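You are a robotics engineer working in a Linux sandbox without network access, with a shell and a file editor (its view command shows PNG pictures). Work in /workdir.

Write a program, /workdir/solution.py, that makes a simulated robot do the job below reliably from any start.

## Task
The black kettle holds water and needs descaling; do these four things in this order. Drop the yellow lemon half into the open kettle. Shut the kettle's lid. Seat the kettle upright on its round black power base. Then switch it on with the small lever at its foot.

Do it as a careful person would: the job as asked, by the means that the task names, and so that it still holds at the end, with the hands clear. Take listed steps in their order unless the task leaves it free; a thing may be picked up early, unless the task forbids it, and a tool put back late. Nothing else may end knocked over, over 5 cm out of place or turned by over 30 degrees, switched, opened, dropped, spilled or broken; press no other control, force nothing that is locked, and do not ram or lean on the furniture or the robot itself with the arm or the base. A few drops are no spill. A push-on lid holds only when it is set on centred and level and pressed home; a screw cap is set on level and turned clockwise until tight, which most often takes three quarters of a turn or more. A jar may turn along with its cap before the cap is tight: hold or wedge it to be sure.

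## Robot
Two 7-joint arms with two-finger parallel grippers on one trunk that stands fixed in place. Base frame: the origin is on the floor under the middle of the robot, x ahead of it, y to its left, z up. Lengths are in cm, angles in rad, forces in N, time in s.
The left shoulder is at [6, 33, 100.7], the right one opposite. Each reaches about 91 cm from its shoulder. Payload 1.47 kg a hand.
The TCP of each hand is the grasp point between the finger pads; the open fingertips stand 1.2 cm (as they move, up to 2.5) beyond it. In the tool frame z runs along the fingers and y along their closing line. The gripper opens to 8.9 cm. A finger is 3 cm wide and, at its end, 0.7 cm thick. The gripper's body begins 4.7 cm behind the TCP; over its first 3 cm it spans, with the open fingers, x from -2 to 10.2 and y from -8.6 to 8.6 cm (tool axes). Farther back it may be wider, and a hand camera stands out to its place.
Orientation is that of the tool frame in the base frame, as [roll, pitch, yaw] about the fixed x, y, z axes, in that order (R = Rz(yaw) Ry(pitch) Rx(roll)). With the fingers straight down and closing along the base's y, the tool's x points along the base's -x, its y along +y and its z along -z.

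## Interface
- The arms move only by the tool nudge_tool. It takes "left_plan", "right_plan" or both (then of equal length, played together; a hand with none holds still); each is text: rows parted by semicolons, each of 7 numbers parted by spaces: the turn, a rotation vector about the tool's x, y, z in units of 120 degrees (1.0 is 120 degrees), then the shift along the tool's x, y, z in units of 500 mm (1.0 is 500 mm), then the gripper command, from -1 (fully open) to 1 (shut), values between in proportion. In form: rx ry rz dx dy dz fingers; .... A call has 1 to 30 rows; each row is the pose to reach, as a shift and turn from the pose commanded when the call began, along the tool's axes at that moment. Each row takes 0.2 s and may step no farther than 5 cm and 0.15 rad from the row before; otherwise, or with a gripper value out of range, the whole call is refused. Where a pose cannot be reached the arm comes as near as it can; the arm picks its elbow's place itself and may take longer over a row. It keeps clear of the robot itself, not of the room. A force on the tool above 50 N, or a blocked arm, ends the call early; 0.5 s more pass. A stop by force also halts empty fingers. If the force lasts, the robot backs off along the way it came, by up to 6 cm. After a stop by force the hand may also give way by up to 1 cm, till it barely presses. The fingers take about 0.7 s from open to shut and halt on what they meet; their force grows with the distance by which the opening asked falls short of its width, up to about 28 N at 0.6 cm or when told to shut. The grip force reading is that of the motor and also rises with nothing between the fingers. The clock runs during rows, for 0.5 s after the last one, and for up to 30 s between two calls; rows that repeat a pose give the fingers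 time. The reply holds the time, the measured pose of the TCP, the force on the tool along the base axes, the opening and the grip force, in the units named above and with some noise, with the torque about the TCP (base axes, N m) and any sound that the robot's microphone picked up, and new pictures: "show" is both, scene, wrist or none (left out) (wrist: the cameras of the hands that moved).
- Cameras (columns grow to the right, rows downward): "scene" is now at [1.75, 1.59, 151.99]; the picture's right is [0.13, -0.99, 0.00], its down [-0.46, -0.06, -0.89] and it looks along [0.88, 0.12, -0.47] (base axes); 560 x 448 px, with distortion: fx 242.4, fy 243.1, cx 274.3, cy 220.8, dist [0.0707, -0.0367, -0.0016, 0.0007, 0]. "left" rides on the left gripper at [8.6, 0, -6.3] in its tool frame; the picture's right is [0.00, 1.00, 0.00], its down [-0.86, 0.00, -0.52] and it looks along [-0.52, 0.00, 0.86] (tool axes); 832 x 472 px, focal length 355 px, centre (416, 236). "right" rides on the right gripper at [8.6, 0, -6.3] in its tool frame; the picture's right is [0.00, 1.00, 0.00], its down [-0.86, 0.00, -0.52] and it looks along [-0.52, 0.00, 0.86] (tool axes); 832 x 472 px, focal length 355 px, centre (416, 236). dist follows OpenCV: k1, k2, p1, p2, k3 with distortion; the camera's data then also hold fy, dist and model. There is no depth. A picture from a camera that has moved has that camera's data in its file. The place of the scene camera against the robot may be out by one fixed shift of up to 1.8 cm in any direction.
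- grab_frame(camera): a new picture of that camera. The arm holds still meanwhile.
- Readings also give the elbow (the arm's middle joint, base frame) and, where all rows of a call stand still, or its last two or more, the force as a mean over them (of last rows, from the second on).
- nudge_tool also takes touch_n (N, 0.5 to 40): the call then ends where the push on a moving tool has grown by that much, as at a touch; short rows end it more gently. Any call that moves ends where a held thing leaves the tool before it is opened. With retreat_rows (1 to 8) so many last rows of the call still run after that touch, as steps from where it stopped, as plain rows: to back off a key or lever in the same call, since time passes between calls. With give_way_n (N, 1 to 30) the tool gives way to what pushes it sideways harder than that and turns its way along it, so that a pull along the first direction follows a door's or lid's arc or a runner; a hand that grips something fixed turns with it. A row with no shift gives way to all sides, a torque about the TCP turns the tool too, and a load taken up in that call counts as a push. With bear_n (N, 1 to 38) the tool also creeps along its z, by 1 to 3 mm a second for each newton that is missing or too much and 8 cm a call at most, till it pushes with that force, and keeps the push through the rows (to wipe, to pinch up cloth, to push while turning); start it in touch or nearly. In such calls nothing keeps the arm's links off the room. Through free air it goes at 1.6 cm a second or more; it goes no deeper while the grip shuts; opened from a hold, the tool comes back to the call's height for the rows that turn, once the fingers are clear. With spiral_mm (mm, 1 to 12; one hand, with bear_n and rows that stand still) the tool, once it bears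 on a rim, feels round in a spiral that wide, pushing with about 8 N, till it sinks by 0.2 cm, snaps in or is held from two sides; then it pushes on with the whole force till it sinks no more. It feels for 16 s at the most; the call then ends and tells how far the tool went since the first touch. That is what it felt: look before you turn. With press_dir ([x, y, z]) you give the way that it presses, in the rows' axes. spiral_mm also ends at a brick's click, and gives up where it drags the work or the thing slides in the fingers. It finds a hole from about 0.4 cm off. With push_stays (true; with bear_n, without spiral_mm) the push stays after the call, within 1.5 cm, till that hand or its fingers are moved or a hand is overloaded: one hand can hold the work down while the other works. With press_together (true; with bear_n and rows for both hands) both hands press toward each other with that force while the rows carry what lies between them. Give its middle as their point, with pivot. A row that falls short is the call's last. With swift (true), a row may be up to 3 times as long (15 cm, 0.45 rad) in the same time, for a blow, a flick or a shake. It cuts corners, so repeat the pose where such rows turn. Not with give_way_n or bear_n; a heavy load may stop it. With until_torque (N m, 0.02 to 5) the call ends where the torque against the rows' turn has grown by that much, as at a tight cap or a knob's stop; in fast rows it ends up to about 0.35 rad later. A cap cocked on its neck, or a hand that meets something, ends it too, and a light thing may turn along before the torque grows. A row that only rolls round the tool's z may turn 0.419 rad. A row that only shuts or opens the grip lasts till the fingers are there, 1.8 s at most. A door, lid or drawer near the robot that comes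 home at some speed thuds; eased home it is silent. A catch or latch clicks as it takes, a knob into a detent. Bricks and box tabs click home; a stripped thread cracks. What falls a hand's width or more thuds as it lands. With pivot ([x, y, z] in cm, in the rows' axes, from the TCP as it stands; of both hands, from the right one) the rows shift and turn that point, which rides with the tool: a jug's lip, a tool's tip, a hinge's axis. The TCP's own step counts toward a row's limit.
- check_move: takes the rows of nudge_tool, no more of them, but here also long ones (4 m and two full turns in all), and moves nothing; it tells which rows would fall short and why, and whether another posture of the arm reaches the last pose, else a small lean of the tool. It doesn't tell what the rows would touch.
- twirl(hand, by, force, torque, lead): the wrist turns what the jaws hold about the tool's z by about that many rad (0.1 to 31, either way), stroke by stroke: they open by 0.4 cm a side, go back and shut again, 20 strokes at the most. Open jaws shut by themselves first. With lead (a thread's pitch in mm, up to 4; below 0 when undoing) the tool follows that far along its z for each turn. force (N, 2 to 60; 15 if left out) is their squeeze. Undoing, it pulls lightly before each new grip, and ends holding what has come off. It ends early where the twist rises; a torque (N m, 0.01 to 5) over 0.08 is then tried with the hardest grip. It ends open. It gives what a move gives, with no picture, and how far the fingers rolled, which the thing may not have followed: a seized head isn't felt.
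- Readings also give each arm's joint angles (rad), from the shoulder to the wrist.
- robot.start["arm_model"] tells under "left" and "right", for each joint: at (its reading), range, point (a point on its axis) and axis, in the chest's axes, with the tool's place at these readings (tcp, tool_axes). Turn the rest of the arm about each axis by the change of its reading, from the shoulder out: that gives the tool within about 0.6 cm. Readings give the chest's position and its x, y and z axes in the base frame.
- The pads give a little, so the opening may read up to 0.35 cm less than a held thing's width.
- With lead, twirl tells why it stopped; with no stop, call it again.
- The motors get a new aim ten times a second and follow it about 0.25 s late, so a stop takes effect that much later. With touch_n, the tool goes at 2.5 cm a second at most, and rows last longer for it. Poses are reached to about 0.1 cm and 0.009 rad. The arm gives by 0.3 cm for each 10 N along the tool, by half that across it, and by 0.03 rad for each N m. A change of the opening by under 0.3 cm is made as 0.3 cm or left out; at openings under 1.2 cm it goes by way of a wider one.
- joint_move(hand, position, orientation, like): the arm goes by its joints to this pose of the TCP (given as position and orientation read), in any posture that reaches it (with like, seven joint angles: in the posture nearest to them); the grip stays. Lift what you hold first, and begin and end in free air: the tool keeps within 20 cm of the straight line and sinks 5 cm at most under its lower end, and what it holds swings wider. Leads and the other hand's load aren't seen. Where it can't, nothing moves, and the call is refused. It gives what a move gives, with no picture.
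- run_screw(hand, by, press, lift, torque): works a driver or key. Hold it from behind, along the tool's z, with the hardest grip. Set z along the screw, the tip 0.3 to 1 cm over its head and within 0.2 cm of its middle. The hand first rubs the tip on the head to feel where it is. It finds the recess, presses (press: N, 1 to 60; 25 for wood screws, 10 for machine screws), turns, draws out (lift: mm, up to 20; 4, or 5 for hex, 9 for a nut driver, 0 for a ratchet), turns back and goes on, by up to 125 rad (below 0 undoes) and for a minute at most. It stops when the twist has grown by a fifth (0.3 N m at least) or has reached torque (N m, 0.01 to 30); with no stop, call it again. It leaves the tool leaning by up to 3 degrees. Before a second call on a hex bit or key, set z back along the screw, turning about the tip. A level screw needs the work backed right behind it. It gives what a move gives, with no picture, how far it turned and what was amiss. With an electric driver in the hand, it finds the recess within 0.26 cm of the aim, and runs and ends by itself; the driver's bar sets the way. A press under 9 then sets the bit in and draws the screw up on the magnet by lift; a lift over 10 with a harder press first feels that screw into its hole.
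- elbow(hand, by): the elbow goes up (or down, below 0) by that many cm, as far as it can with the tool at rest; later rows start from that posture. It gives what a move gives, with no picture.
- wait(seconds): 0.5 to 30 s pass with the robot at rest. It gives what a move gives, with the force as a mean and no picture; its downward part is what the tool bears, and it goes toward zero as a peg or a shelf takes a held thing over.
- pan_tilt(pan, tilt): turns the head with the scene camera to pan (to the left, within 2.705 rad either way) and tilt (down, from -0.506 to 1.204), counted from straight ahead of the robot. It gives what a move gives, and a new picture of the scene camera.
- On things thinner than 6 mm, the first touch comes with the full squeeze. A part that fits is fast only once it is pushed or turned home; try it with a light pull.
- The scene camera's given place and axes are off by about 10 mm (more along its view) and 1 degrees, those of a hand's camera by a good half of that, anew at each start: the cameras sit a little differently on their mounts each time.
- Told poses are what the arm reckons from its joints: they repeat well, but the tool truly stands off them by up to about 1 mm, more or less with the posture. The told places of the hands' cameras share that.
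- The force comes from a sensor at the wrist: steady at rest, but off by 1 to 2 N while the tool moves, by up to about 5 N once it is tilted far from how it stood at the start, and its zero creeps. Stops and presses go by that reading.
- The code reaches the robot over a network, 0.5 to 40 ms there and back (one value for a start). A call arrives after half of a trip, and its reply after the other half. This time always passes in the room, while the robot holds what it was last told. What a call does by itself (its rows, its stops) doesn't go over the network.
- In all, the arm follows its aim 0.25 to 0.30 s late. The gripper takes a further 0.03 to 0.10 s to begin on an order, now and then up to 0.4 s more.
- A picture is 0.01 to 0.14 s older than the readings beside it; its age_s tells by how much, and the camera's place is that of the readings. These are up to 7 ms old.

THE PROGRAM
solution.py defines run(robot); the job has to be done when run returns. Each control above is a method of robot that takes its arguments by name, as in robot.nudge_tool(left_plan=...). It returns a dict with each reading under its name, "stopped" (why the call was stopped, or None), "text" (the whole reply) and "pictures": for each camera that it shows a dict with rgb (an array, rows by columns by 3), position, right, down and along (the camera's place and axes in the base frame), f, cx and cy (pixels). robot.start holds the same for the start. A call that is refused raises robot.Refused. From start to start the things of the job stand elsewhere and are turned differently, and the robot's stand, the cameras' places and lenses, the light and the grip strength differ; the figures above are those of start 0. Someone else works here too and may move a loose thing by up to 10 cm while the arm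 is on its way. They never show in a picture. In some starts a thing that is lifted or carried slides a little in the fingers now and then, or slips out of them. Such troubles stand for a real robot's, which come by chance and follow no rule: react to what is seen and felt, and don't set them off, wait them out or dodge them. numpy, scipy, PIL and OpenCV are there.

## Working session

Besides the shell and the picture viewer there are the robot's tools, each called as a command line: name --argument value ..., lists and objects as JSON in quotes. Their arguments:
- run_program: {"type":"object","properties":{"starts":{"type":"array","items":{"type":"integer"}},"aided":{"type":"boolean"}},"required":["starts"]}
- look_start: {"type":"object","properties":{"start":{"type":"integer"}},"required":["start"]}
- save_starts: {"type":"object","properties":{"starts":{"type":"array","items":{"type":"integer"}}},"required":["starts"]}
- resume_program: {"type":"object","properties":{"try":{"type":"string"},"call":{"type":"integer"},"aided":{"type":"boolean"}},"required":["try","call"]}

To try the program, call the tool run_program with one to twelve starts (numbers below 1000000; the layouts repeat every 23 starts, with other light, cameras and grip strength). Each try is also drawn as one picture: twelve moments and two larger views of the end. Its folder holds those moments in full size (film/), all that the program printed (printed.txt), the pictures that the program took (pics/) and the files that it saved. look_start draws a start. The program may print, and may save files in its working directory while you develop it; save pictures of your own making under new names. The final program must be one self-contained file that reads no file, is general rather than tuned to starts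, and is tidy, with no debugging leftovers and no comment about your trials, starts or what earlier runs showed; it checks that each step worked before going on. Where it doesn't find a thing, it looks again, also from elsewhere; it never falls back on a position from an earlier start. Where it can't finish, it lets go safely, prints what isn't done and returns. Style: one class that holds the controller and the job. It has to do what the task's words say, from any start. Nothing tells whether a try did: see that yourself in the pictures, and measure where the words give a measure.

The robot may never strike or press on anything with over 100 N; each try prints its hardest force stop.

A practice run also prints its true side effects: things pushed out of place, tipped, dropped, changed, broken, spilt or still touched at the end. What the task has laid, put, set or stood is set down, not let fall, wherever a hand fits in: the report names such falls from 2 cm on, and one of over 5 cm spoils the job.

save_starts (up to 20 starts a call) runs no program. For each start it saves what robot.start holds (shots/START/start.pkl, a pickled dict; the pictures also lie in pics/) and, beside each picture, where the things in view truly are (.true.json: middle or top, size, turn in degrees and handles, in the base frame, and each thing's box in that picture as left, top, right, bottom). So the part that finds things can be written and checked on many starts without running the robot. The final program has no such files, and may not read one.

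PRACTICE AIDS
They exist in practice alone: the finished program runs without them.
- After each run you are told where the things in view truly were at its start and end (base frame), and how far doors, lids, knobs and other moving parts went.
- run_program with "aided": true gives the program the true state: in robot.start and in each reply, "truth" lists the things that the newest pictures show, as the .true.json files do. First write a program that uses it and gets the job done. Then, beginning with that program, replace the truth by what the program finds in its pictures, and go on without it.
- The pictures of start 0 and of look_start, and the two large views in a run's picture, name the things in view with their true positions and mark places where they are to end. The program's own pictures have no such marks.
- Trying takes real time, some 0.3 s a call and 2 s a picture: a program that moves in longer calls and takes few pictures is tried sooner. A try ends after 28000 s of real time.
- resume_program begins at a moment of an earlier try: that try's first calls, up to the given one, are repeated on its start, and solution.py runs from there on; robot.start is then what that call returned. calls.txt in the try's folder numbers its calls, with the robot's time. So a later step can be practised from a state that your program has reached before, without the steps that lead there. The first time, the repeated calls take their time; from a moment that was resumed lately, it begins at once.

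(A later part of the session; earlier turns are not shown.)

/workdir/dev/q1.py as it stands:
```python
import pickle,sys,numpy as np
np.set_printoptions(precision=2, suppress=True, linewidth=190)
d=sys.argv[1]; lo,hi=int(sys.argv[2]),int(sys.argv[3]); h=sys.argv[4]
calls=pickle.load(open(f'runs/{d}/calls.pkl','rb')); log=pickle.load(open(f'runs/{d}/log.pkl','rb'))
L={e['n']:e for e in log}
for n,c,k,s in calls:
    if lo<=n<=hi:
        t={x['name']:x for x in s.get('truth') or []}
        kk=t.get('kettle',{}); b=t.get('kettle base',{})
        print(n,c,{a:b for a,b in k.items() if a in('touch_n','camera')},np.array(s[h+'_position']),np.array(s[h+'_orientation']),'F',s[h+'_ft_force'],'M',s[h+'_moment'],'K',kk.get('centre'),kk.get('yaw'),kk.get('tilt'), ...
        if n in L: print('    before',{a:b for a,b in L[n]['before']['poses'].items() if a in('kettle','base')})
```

run_program --starts '[18,41,38,61,21,7,30,16]' --aided true

```text
start 18: the program ran to its end; ended at 246 s after 193 calls; force stops 0; side effects: none; picture: runs/039_start18/film.png
truly, at the start (base frame, cm): lemon half middle [51.3, 25.2, 93.0], turned -68.0 degrees; kettle middle [85.9, -18.0, 100.8], turned -173.0 degrees; kettle lid middle [83.7, -18.4, 116.6], turned to 81.8 degrees (shut 0.0, open 82.0); kettle base top [88.9, 14.3, 92.7], turned -113.0 degrees; kettle switch middle [82.3, -8.8, 93.2], turned to 0.0 degrees (shut 0.0, open 14.0)
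truly, at the end (base frame, cm): kettle middle [86.3, 12.7, 102.4], turned -147.0 degrees; kettle lid middle [88.7, 14.1, 112.5], turned to -0.0 degrees (shut 0.0, open 82.0); kettle switch middle [79.2, 19.4, 93.8], turned to 14.0 degrees (shut 0.0, open 14.0); sponge middle [59.8, 38.0, 92.6]
truly, parts that move: kettle lid turns from 0 (shut) to 82 (open) degrees: 81.8 at the start, -0 to 81.9 on the way, -0 at the end; kettle switch turns from 0 (shut) to 14 (open) degrees: 0 at the start, 0 to 14 on the way, 14 at the end; top sink unit drawer slides from 0 (shut) to 475 (open) mm: 0 at the start, 0 to 0 on the way, 0 at the end; second sink unit drawer slides from 0 (shut) to 475 (open) mm: 0 at the start, 0 to 0 on the way, 0 at the end; tap spout turns from 0 (shut) to 60 (open) degrees: 0 at the start, 0 to 0 on the way, 0 at the end
Done.

start 41: the program ran to its end; ended at 250 s after 196 calls; force stops 0; side effects: none; picture: runs/039_start41/film.png
truly, at the start (base frame, cm): lemon half middle [51.3, 25.2, 93.0], turned -68.0 degrees; kettle middle [85.9, -18.0, 100.8], turned -173.0 degrees; kettle lid middle [83.7, -18.4, 116.6], turned to 81.8 degrees (shut 0.0, open 82.0); kettle base top [88.9, 14.3, 92.7], turned -113.0 degrees; kettle switch middle [82.3, -8.8, 93.2], turned to 0.0 degrees (shut 0.0, open 14.0)
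truly, at the end (base frame, cm): kettle middle [86.3, 12.9, 102.4], turned -152.0 degrees; kettle lid middle [88.8, 14.1, 112.5], turned to -0.0 degrees (shut 0.0, open 82.0); kettle switch middle [79.8, 20.2, 93.9], turned to 14.0 degrees (shut 0.0, open 14.0); sponge middle [59.8, 38.0, 92.6]
truly, parts that move: kettle lid turns from 0 (shut) to 82 (open) degrees: 81.8 at the start, -0 to 81.8 on the way, -0 at the end; kettle switch turns from 0 (shut) to 14 (open) degrees: 0 at the start, 0 to 14 on the way, 14 at the end; top sink unit drawer slides from 0 (shut) to 475 (open) mm: 0 at the start, 0 to 0 on the way, 0 at the end; second sink unit drawer slides from 0 (shut) to 475 (open) mm: 0 at the start, 0 to 0 on the way, 0 at the end
Done.

start 38: the program ran to its end; ended at 248 s after 189 calls; force stops 0; side effects: none; picture: runs/039_start38/film.png
truly, at the start (base frame, cm): lemon half middle [39.6, -33.2, 93.0], turned -78.0 degrees; kettle middle [42.5, -64.3, 100.8], turned 52.0 degrees; kettle lid middle [43.7, -62.6, 116.6], turned to 81.8 degrees (shut 0.0, open 82.0); kettle base top [75.8, -65.2, 92.7], turned -141.0 degrees; kettle switch middle [51.5, -68.4, 93.2], turned to 0.0 degrees (shut 0.0, open 14.0)
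truly, at the end (base frame, cm): kettle middle [73.9, -68.0, 102.4], turned -126.0 degrees; kettle lid middle [75.6, -65.7, 112.5], turned to -0.0 degrees (shut 0.0, open 82.0); kettle switch middle [64.8, -64.2, 93.9], turned to 14.0 degrees (shut 0.0, open 14.0)
truly, parts that move: kettle lid turns from 0 (shut) to 82 (open) degrees: 81.8 at the start, -0 to 81.8 on the way, -0 at the end; kettle switch turns from 0 (shut) to 14 (open) degrees: 0 at the start, 0 to 14 on the way, 14 at the end; top sink unit drawer slides from 0 (shut) to 475 (open) mm: 0 at the start, 0 to 0 on the way, 0 at the end; second sink unit drawer slides from 0 (shut) to 475 (open) mm: 0 at the start, 0 to 0 on the way, 0 at the end
Done.

start 61: the program ran to its end; ended at 277 s after 207 calls; force stops 0; side effects: none; picture: runs/039_start61/film.png
truly, at the start (base frame, cm): lemon half middle [39.6, -33.2, 93.0], turned -78.0 degrees; kettle middle [42.5, -64.3, 100.8], turned 52.0 degrees; kettle lid middle [43.7, -62.6, 116.6], turned to 81.8 degrees (shut 0.0, open 82.0); kettle base top [75.8, -65.2, 92.7], turned -141.0 degrees; kettle switch middle [51.5, -68.4, 93.2], turned to 0.0 degrees (shut 0.0, open 14.0)
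truly, at the end (base frame, cm): kettle middle [73.5, -67.6, 102.4], turned -136.0 degrees; kettle lid middle [75.6, -65.7, 112.5], turned to -0.0 degrees (shut 0.0, open 82.0); kettle switch middle [65.2, -62.4, 93.9], turned to 14.0 degrees (shut 0.0, open 14.0)
truly, parts that move: kettle lid turns from 0 (shut) to 82 (open) degrees: 81.8 at the start, -0 to 81.9 on the way, -0 at the end; kettle switch turns from 0 (shut) to 14 (open) degrees: 0 at the start, 0 to 14 on the way, 14 at the end; top sink unit drawer slides from 0 (shut) to 475 (open) mm: 0 at the start, 0 to 0 on the way, 0 at the end; second sink unit drawer slides from 0 (shut) to 475 (open) mm: 0 at the start, 0 to 0 on the way, 0 at the end
Done.

start 21: the program ran to its end; ended at 216 s after 169 calls; force stops 0; side effects: none; picture: runs/039_start21/film.png
truly, at the start (base frame, cm): lemon half middle [42.2, 80.5, 93.0], turned 140.0 degrees; kettle middle [53.8, 32.0, 100.8], turned 70.0 degrees; kettle lid middle [54.5, 34.1, 116.6], turned to 81.8 degrees (shut 0.0, open 82.0); kettle base top [64.8, 76.1, 92.7], turned -19.0 degrees; kettle switch middle [63.7, 30.9, 93.2], turned to 0.0 degrees (shut 0.0, open 14.0); sponge middle [15.4, 69.2, 92.6]
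truly, at the end (base frame, cm): kettle middle [61.8, 74.8, 102.4], turned -163.0 degrees; kettle lid middle [64.5, 75.5, 112.5], turned to -0.0 degrees (shut 0.0, open 82.0); kettle switch middle [56.9, 83.2, 93.9], turned to 14.0 degrees (shut 0.0, open 14.0); sponge middle [15.4, 69.2, 92.6]; used highball glass middle [35.4, 84.9, 98.5], turned -135.0 degrees
truly, parts that move: kettle lid turns from 0 (shut) to 82 (open) degrees: 81.8 at the start, -0 to 81.8 on the way, -0 at the end; kettle switch turns from 0 (shut) to 14 (open) degrees: 0 at the start, 0 to 14 on the way, 14 at the end; top sink unit drawer slides from 0 (shut) to 475 (open) mm: 0 at the start, 0 to 0 on the way, 0 at the end; second sink unit drawer slides from 0 (shut) to 475 (open) mm: 0 at the start, 0 to 0 on the way, 0 at the end; tap spout turns from 0 (shut) to 60 (open) degrees: 0 at the start, 0 to 0 on the way, 0 at the end; tap lever turns from 0 (shut) to 40 (open) degrees: -0 at the start, -0 to -0 on the way, -0 at the end
Done.

start 7: the program ran to its end; ended at 247 s after 191 calls; force stops 0; side effects: none; picture: runs/039_start7/film.png
truly, at the start (base frame, cm): lemon half middle [79.1, 23.7, 93.0], turned 87.0 degrees; kettle middle [80.9, -17.7, 100.8], turned 8.0 degrees; kettle lid middle [83.0, -17.3, 116.6], turned to 81.8 degrees (shut 0.0, open 82.0); kettle base top [70.1, 5.5, 92.7], turned 166.0 degrees; kettle switch middle [84.6, -26.9, 93.2], turned to 0.0 degrees (shut 0.0, open 14.0)
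truly, at the end (base frame, cm): kettle middle [67.3, 7.6, 102.4], turned 139.0 degrees; kettle lid middle [69.4, 5.8, 112.5], turned to -0.0 degrees (shut 0.0, open 82.0); kettle switch middle [71.9, 16.4, 93.8], turned to 14.0 degrees (shut 0.0, open 14.0); sponge middle [59.8, 38.0, 92.6]
truly, parts that move: kettle lid turns from 0 (shut) to 82 (open) degrees: 81.8 at the start, -0 to 81.9 on the way, -0 at the end; kettle switch turns from 0 (shut) to 14 (open) degrees: 0 at the start, 0 to 14 on the way, 14 at the end; top sink unit drawer slides from 0 (shut) to 475 (open) mm: 0 at the start, 0 to 0 on the way, 0 at the end; second sink unit drawer slides from 0 (shut) to 475 (open) mm: 0 at the start, 0 to 0 on the way, 0 at the end
Done.

start 30: the program ran to its end; ended at 245 s after 200 calls; force stops 0; side effects: none; picture: runs/039_start30/film.png
truly, at the start (base frame, cm): lemon half middle [79.1, 23.7, 93.0], turned 87.0 degrees; kettle middle [80.9, -17.7, 100.8], turned 8.0 degrees; kettle lid middle [83.0, -17.3, 116.6], turned to 81.8 degrees (shut 0.0, open 82.0); kettle base top [70.1, 5.5, 92.7], turned 166.0 degrees; kettle switch middle [84.6, -26.9, 93.2], turned to 0.0 degrees (shut 0.0, open 14.0)
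truly, at the end (base frame, cm): kettle middle [67.7, 7.9, 102.4], turned 136.0 degrees; kettle lid middle [69.7, 5.9, 112.5], turned to -0.0 degrees (shut 0.0, open 82.0); kettle switch middle [72.7, 16.3, 93.8], turned to 14.0 degrees (shut 0.0, open 14.0); sponge middle [59.8, 38.0, 92.6]
truly, parts that move: kettle lid turns from 0 (shut) to 82 (open) degrees: 81.8 at the start, -0 to 81.8 on the way, -0 at the end; kettle switch turns from 0 (shut) to 14 (open) degrees: 0 at the start, 0 to 14 on the way, 14 at the end; tap spout turns from 0 (shut) to 60 (open) degrees: 0 at the start, 0 to 0 on the way, 0 at the end; top sink unit drawer slides from 0 (shut) to 475 (open) mm: 0 at the start, 0 to 0 on the way, 0 at the end; second sink unit drawer slides from 0 (shut) to 475 (open) mm: 0 at the start, 0 to 0 on the way, 0 at the end
Done.

start 16: the program ran to its end; ended at 274 s after 210 calls; force stops 0; side effects: none; picture: runs/039_start16/film.png
truly, at the start (base frame, cm): lemon half middle [52.1, 26.3, 93.0], turned -174.0 degrees; kettle middle [56.8, 5.8, 100.8], turned 87.0 degrees; kettle lid middle [56.8, 8.0, 116.6], turned to 81.8 degrees (shut 0.0, open 82.0); kettle base top [90.2, 9.0, 92.7], turned 92.0 degrees; kettle switch middle [66.5, 7.7, 93.2], turned to 0.0 degrees (shut 0.0, open 14.0)
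truly, at the end (base frame, cm): kettle middle [87.7, 7.5, 102.4], turned -150.0 degrees; kettle lid middle [90.2, 8.8, 112.5], turned to -0.0 degrees (shut 0.0, open 82.0); kettle switch middle [81.0, 14.7, 93.9], turned to 14.0 degrees (shut 0.0, open 14.0); sponge middle [59.8, 38.0, 92.6]
truly, parts that move: kettle lid turns from 0 (shut) to 82 (open) degrees: 81.8 at the start, -0 to 81.9 on the way, -0 at the end; kettle switch turns from 0 (shut) to 14 (open) degrees: 0 at the start, 0 to 14 on the way, 14 at the end; top sink unit drawer slides from 0 (shut) to 475 (open) mm: 0 at the start, 0 to 0 on the way, 0 at the end; second sink unit drawer slides from 0 (shut) to 475 (open) mm: 0 at the start, 0 to 0 on the way, 0 at the end
Done.
```

```bash
cd /workdir; for s in 18 38 7; do sed -n '/== approach shift/,/Next/p' runs/039_start$s/trace.txt | cut -c1-130; done; python3 dev/q1.py 039_start38 62 90 right | grep -v "grab\|before" | cut -c1-200;python3 dev/q1.py 039_start18 70 95 right | grep -v "grab\|before" | cut -c1-200; python3 dev/q22.py 038 039 | grep direct; grep -c look runs/039_start21/trace.txt; head -5 runs/039_start21/trace.txt | cut -c1-250;  head -5 runs/038_start44/trace.txt | cut -c1-250
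```

```text
 61    66 == approach shift_routetow_hold() right 6.1 [0.51 0.11 0.35 0.58 0.   0.87]
 70    84 look  K84(0.0 -0.0 z0.0 y0 t0.0/0) B83(0.1 -0.2)
 74    86 look  K86(-0.0 0.0 z-0.0 y0 t0.0/0) B79(0.1 -0.2)
 76    92 grip 0.0 2.4 [-3.4, 2.2, -5.6] [0.08, -0.85, -0.38]
 82   106 look  K86(-0.0 -0.0 z0.0 y-0 t0.0/0) B76(0.2 -0.2)
 96   125 look  K88(0.1 -0.0 z-0.0 y0 t0.0/0) B79(0.2 -0.2)
 96   125 lid 0.83
>>>>>>>>> Next: shut the lid.
 56    60 == approach shift_routerim_hold() right 19.0 [0.95 0.15 0.03 0.03 0.28 0.9 ]
 67    82 look  K84(0.1 -0.0 z0.0 y-0 t0.0/0) B84(0.1 -0.2)
 71    84 look  K83(-0.1 0.0 z0.0 y-0 t0.0/0) B81(0.0 -0.2)
 73    90 grip 0.0 1.0 [-1.0, 0.9, -0.3] [-0.51, -0.12, 0.03]
 77   109 STOP stopped in row 5 (right hand): the force on the tool changed by as much as was asked; the  [0.4, -0.4, -0.8] [0.7, 
 81   111 look  K76(-0.1 0.1 z0.0 y1 t0.0/0) B56/56(0.0 -0.1)
 96   131 look  K86(0.1 -0.1 z-0.0 y-0 t0.0/0) B87(0.1 -0.2)
 96   131 lid 0.86
>>>>>>>>> Next: shut the lid.
 60    63 == approach shift_routerim_hold() right 14.2 [0.79 0.19 0.   0.82 0.01 0.51]
 69    81 look  K84(-0.0 0.1 z0.0 y0 t0.0/0) B86(-0.0 -0.0)
 73    83 look  K82(0.0 -0.1 z0.0 y1 t0.0/0) B79(-0.0 0.0)
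 76    90 grip 0.0 0.99 [-0.2, 2.8, 0.0] [-0.48, 0.2, 0.1]
 83   106 look  K73(0.1 0.1 z0.0 y2 t0.0/0) B83(-0.0 -0.0)
 93   120 look  K80(0.0 0.0 z-0.0 y1 t0.0/0) B82(0.0 0.1)
 93   120 lid 0.73
>>>>>>>>> Next: shut the lid.
62 joint_move {} [ 35.37 -75.53 125.47] [-3.14 -0.74  0.42] F [-0.5, 0.0, -0.6] M [-0.01, -0.1, -0.01] K [42.5, -64.3, 100.8] 52.0 0 B [75.8, -65.2, 92.7]
63 joint_move {} [ 36.18 -74.16 124.36] [-3.   -0.86  0.45] F [-0.5, -0.4, -0.7] M [0.05, -0.09, 0.0] K [42.5, -64.3, 100.8] 52.0 0 B [75.8, -65.2, 92.7]
64 joint_move {} [ 35.57 -75.45 125.47] [-3.14 -0.74  0.42] F [-0.5, 0.0, -0.7] M [0.01, -0.12, -0.02] K [42.5, -64.3, 100.8] 52.0 0 B [75.8, -65.2, 92.7]
68 nudge_tool {} [ 38.63 -74.05 114.7 ] [-3.14 -0.74  0.42] F [-0.5, 0.1, -0.2] M [-0.02, -0.07, -0.03] K [42.5, -64.3, 100.8] 52.0 0 B [75.8, -65.2, 92.1]
72 nudge_tool {'touch_n': 6} [ 42.85 -72.02 109.63] [ 3.14 -0.74  0.42] F [-0.3, -0.3, -0.3] M [0.02, -0.06, 0.02] K [42.5, -64.3, 100.8] 52.0 0 B [75.8, -65.2, 92.1]
73 nudge_tool {} [ 42.85 -72.   109.61] [ 3.12 -0.73  0.44] F [-1.0, 0.9, -0.3] M [-0.51, -0.12, 0.03] K [42.9, -64.5, 100.8] 50.0 0 B [75.8, -65.2, 92.1]
74 nudge_tool {'touch_n': 12} [ 42.69 -62.   109.6 ] [ 3.11 -0.74 -0.46] F [-1.3, -1.0, -4.8] M [-0.63, 0.07, 0.01] K [48.6, -57.3, 100.8] -2.0 0 B [75.8, -65.2, 92.1]
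75 nudge_tool {'touch_n': 12} [ 42.43 -51.93 109.64] [ 3.11 -0.73 -1.36] F [-0.1, -0.6, -8.1] M [-0.21, 0.56, 0.01] K [49.8, -53.6, 100.8] -53.0 0 B [75.8, -65.2, 92.1]
76 nudge_tool {'touch_n': 12} [ 42.34 -44.65 109.66] [ 3.13 -0.73 -2.02] F [-0.1, -0.8, -8.5] M [0.23, 0.55, -0.01] K [47.2, -50.4, 100.8] -90.0 0 B [75.8, -65.2, 92.1]
77 nudge_tool {'touch_n': np.float64(4.305256080652251)} [ 42.39 -44.57 109.65] [ 3.12 -0.73 -2.01] F [0.7, -1.6, 0.0] M [0.46, 0.47, 0.04] K [47.2, -50.4, 100.8] -90.0 0 B [75.8, -65.2, 92.1]
78 nudge_tool {} [ 42.36 -44.56 109.66] [-3.12 -0.73 -2.04] F [-0.1, -0.4, 0.1] M [0.03, -0.02, -0.03] K [47.2, -50.4, 100.8] -90.0 0 B [75.8, -65.2, 92.1]
82 nudge_tool {'touch_n': 4} [ 41.93 -44.53 109.61] [-3.14 -0.74 -2.04] F [-0.2, -0.3, -0.1] M [-0.01, -0.02, 0.0] K [47.2, -50.4, 100.8] -90.0 0 B [75.8, -65.2, 92.1]
83 nudge_tool {'touch_n': 4} [ 43.99 -40.3  114.73] [ 3.14 -0.74 -2.03] F [-0.4, -0.7, 0.0] M [0.04, -0.04, -0.01] K [47.2, -50.4, 100.8] -90.0 0 B [75.8, -65.2, 92.7]
84 nudge_tool {} [ 45.61 -37.3  125.47] [-3.13 -0.74 -2.04] F [-0.5, -0.5, 0.1] M [0.04, -0.07, 0.01] K [47.2, -50.4, 100.8] -90.0 0 B [75.8, -65.2, 92.7]
85 joint_move {} [ 50.77 -27.14 125.25] [ 3.11 -0.34 -1.27] F [-0.2, 0.0, -0.4] M [-0.03, -0.05, -0.01] K [47.2, -50.4, 100.8] -90.0 0 B [75.8, -65.2, 92.7]
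86 joint_move {} [ 53.59 -15.84 130.26] [-2.84 -0.2  -0.65] F [-0.1, -0.3, -0.4] M [0.04, -0.03, 0.01] K [47.2, -50.4, 100.8] -90.0 0 B [75.8, -65.2, 92.7]
87 joint_move {} [ 54.28  -7.63 139.64] [-2.41 -0.42 -0.22] F [-0.2, -0.3, -0.5] M [0.06, -0.06, 0.0] K [47.2, -50.4, 100.8] -90.0 0 B [75.8, -65.2, 92.7]
88 joint_move {} [ 55.18  -5.5  149.99] [-1.97 -0.81 -0.22] F [-0.3, -0.4, 0.1] M [-0.02, 0.02, 0.01] K [47.2, -50.4, 100.8] -90.0 0 B [75.8, -65.2, 92.7]
89 joint_move {} [ 61.7  -28.48 135.52] [-2.44 -0.9  -0.11] F [-0.4, -0.2, 0.0] M [-0.01, -0.01, -0.02] K [47.2, -50.4, 100.8] -90.0 0 B [75.8, -65.2, 92.7]
90 joint_move {} [ 49.99 -52.02 130.55] [-2.64 -1.07 -0.19] F [-0.2, -0.2, -0.1] M [-0.02, -0.03, 0.02] K [47.2, -50.4, 100.8] -90.0 0 B [75.8, -65.2, 92.7]
71 nudge_tool {} [ 72.05 -19.82 109.92] [-3.12 -1.35  0.11] F [-1.0, 2.8, -4.9] M [0.01, -0.74, -0.43] K [85.9, -18.0, 100.8] -173.0 0 B [88.9, 14.3, 92.1]
75 nudge_tool {'touch_n': 6} [ 78.77 -18.96 108.41] [ 3.12 -1.36  0.15] F [-0.6, 3.1, -5.3] M [0.0, -0.79, -0.47] K [85.9, -18.0, 100.8] -173.0 0 B [88.9, 14.3, 92.1]
76 nudge_tool {} [ 78.78 -18.95 108.41] [ 3.12 -1.36  0.15] F [-3.4, 2.2, -5.6] M [0.08, -0.85, -0.38] K [85.9, -18.0, 100.8] -173.0 0 B [88.9, 14.3, 92.1]
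77 nudge_tool {'touch_n': 12} [ 61.48  -4.09 108.44] [-3.13 -1.34  0.52] F [0.4, 0.0, -6.6] M [0.28, -0.65, -0.5] K [67.7, -0.5, 100.8] -150.0 0 B [88.9, 14.3, 92.1]
78 nudge_tool {} [ 61.49  -4.14 108.45] [-3.13 -1.34  0.53] F [-0.8, 1.5, -4.7] M [0.25, -0.46, -0.32] K [67.7, -0.5, 100.8] -150.0 0 B [88.9, 14.3, 92.1]
79 nudge_tool {} [ 61.57  -4.19 108.43] [-3.11 -1.35  0.51] F [-1.0, 1.4, -4.4] M [0.3, -0.58, -0.25] K [67.7, -0.5, 100.8] -150.0 0 B [88.9, 14.3, 92.1]
83 nudge_tool {'touch_n': 4} [ 61.43  -4.07 108.4 ] [ 3.13 -1.35  0.53] F [-1.1, 1.2, -5.0] M [0.33, -0.66, -0.24] K [67.7, -0.5, 100.8] -150.0 0 B [88.9, 14.3, 92.1]
84 nudge_tool {'touch_n': 4} [ 55.51  -7.4  109.93] [ 3.13 -1.35  0.53] F [-1.3, 1.3, -4.6] M [0.3, -0.62, -0.27] K [67.7, -0.5, 100.8] -150.0 0 B [88.9, 14.3, 92.1]
85 nudge_tool {} [ 51.36  -9.86 117.99] [-3.12 -1.36  0.49] F [-0.7, 1.1, -4.5] M [0.29, -0.59, -0.21] K [67.7, -0.5, 100.8] -150.0 0 B [88.9, 14.3, 92.7]
86 joint_move {} [ 48.66   4.69 106.48] [ 2.72 -1.09  1.26] F [-0.8, 0.7, -3.1] M [0.25, -0.35, -0.15] K [67.7, -0.5, 100.8] -150.0 0 B [88.9, 14.3, 92.1]
87 joint_move {} [47.08  8.55 99.75] [ 2.71 -0.84  1.48] F [-0.8, -0.1, -2.3] M [0.23, -0.24, -0.08] K [67.7, -0.5, 100.8] -150.0 0 B [88.9, 14.3, 92.1]
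88 joint_move {} [ 45.78   8.07 103.6 ] [ 2.68 -0.71  1.6 ] F [-0.9, -0.3, -2.1] M [0.21, -0.22, -0.07] K [67.7, -0.5, 100.8] -150.0 0 B [88.9, 14.3, 92.7]
89 joint_move {} [ 53.38  -8.27 107.71] [ 2.94 -0.83  1.2 ] F [-1.3, 0.0, -1.6] M [0.14, -0.23, -0.13] K [67.7, -0.5, 100.8] -150.0 0 B [88.9, 14.3, 92.1]
90 joint_move {} [ 52.73 -23.33 117.42] [-3.1  -1.1   0.88] F [-0.8, -0.5, -2.8] M [0.33, -0.28, -0.06] K [67.7, -0.5, 100.8] -150.0 0 B [88.9, 14.3, 92.7]
91 joint_move {} [ 43.64 -36.22 129.94] [-3.09 -1.5   0.82] F [-0.3, -0.3, -4.3] M [0.51, -0.42, -0.02] K [67.7, -0.5, 100.8] -150.0 0 B [88.9, 14.3, 92.7]
92 nudge_tool {} [ 43.66 -36.29 129.86] [-3.1  -1.5   0.83] F [0.0, -0.3, -4.1] M [0.49, -0.39, 0.03] K [67.7, -0.5, 100.8] -150.0 0 B [88.9, 14.3, 92.7]
93 pan_tilt {} [ 43.67 -36.29 129.85] [-3.09 -1.5   0.83] F [-0.3, -0.4, -4.0] M [0.47, -0.38, 0.0] K [67.7, -0.5, 100.8] -150.0 0 B [88.9, 14.3, 92.7]
038/15 L15 125 direct zb 0.03 -> z 0.0 t0 off 0.2 basemoved 0.0 F 2.7 0.0 0.0 0.0
038/16 L16 135 direct zb 0.14 -> z 0.0 t0 off 0.2 basemoved 0.0 F 1.1 0.0 0.0 0.0
038/18 L18 197 direct zb -1.88 -> z -1.6 t0 off 28.4 basemoved 0.0 F 1.3 0.0 0.0 0.0
038/18 L18 306 direct zb -0.02 -> z 0.0 t0 off 0.3 basemoved 0.0 F 2.0 0.0 0.0 0.0
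038/21 L21 84 direct zb 0.28 -> z 0.0 t0 off 0.4 basemoved 0.0 F 2.5 0.0 0.0 0.0
038/38 L15 198 direct zb 0.07 -> z 0.0 t0 off 0.2 basemoved 0.0 F 2.7 0.0 0.0 0.0
038/44 L21 79 direct zb 0.02 -> z 0.0 t0 off 0.3 basemoved 0.0 F 5.7 0.0 0.0 0.0
039/16 L16 131 direct zb 0.11 -> z 0.0 t0 off 0.3 basemoved 0.0 F 1.6 0.0 0.0 0.0
039/18 L18 116 direct zb 0.10 -> z 0.0 t0 off 0.1 basemoved 0.0 F 2.1 0.0 0.0 0.0
039/21 L21 84 direct zb 0.39 -> z 0.0 t0 off 0.4 basemoved 0.0 F 2.0 0.0 0.0 0.0
039/30 L7 116 direct zb 0.15 -> z 0.0 t0 off 0.2 basemoved 0.0 F 1.9 0.0 0.0 0.0
039/38 L15 115 direct zb 0.05 -> z 0.0 t0 off 0.2 basemoved 0.0 F 1.6 0.0 0.0 0.0
039/41 L18 118 direct zb 0.08 -> z 0.0 t0 off 0.2 basemoved 0.0 F 1.0 0.0 0.0 0.0
039/61 L15 128 direct zb 0.04 -> z 0.0 t0 off 0.2 basemoved 0.0 F 2.3 0.0 0.0 0.0
039/7 L7 112 direct zb 0.06 -> z 0.0 t0 off 0.4 basemoved 0.0 F 2.6 0.0 0.0 0.0
23
 15    16 look  K86/45(0.0 -0.5 z-0.0 y-0 t0.0/0) B78/51(-0.4 0.1) C61[51.13 15.5  91.    0.8 ] K87(-0.1 0.1 z-0.0 y-0 t0.0/0) B78(-0.3 0.1) C61/56[51.14 15.75 91.    0.79]
 15    16 lid 0.90
>>>>>>>>> Next: drop the lemon into the kettle.
 15    16 == approach take_route left 1.2 [0.86 0.27 0.07 0.71 0.63 0.44]
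 24    30 look  K85(-0.0 -0.0 z-0.0 y-0 t0.0/0) B79(-0.1 -0.0) L76T0/0(0.0 0.1)
 12    12 look  K83/39(-0.4 0.2 z0.0 y1 t0.0/0) B79/41(-0.4 -0.1) C59[51.06 15.83 91.    0.79] K84(-0.4 0.1 z0.0 y0 t0.0/0) B79(-0.5 -0.1) C57/59[51.05 15.82 91.    0.79]
 12    12 lid 0.90
>>>>>>>>> Next: drop the lemon into the kettle.
 12    12 == approach take_route left 1.3 [0.86 0.26 0.17 0.66 0.32 0.15]
 21    26 look  K81(-0.3 0.1 z-0.0 y-0 t0.0/0) B78(-0.2 0.1) L77T0/0(-0.0 -0.0)
```

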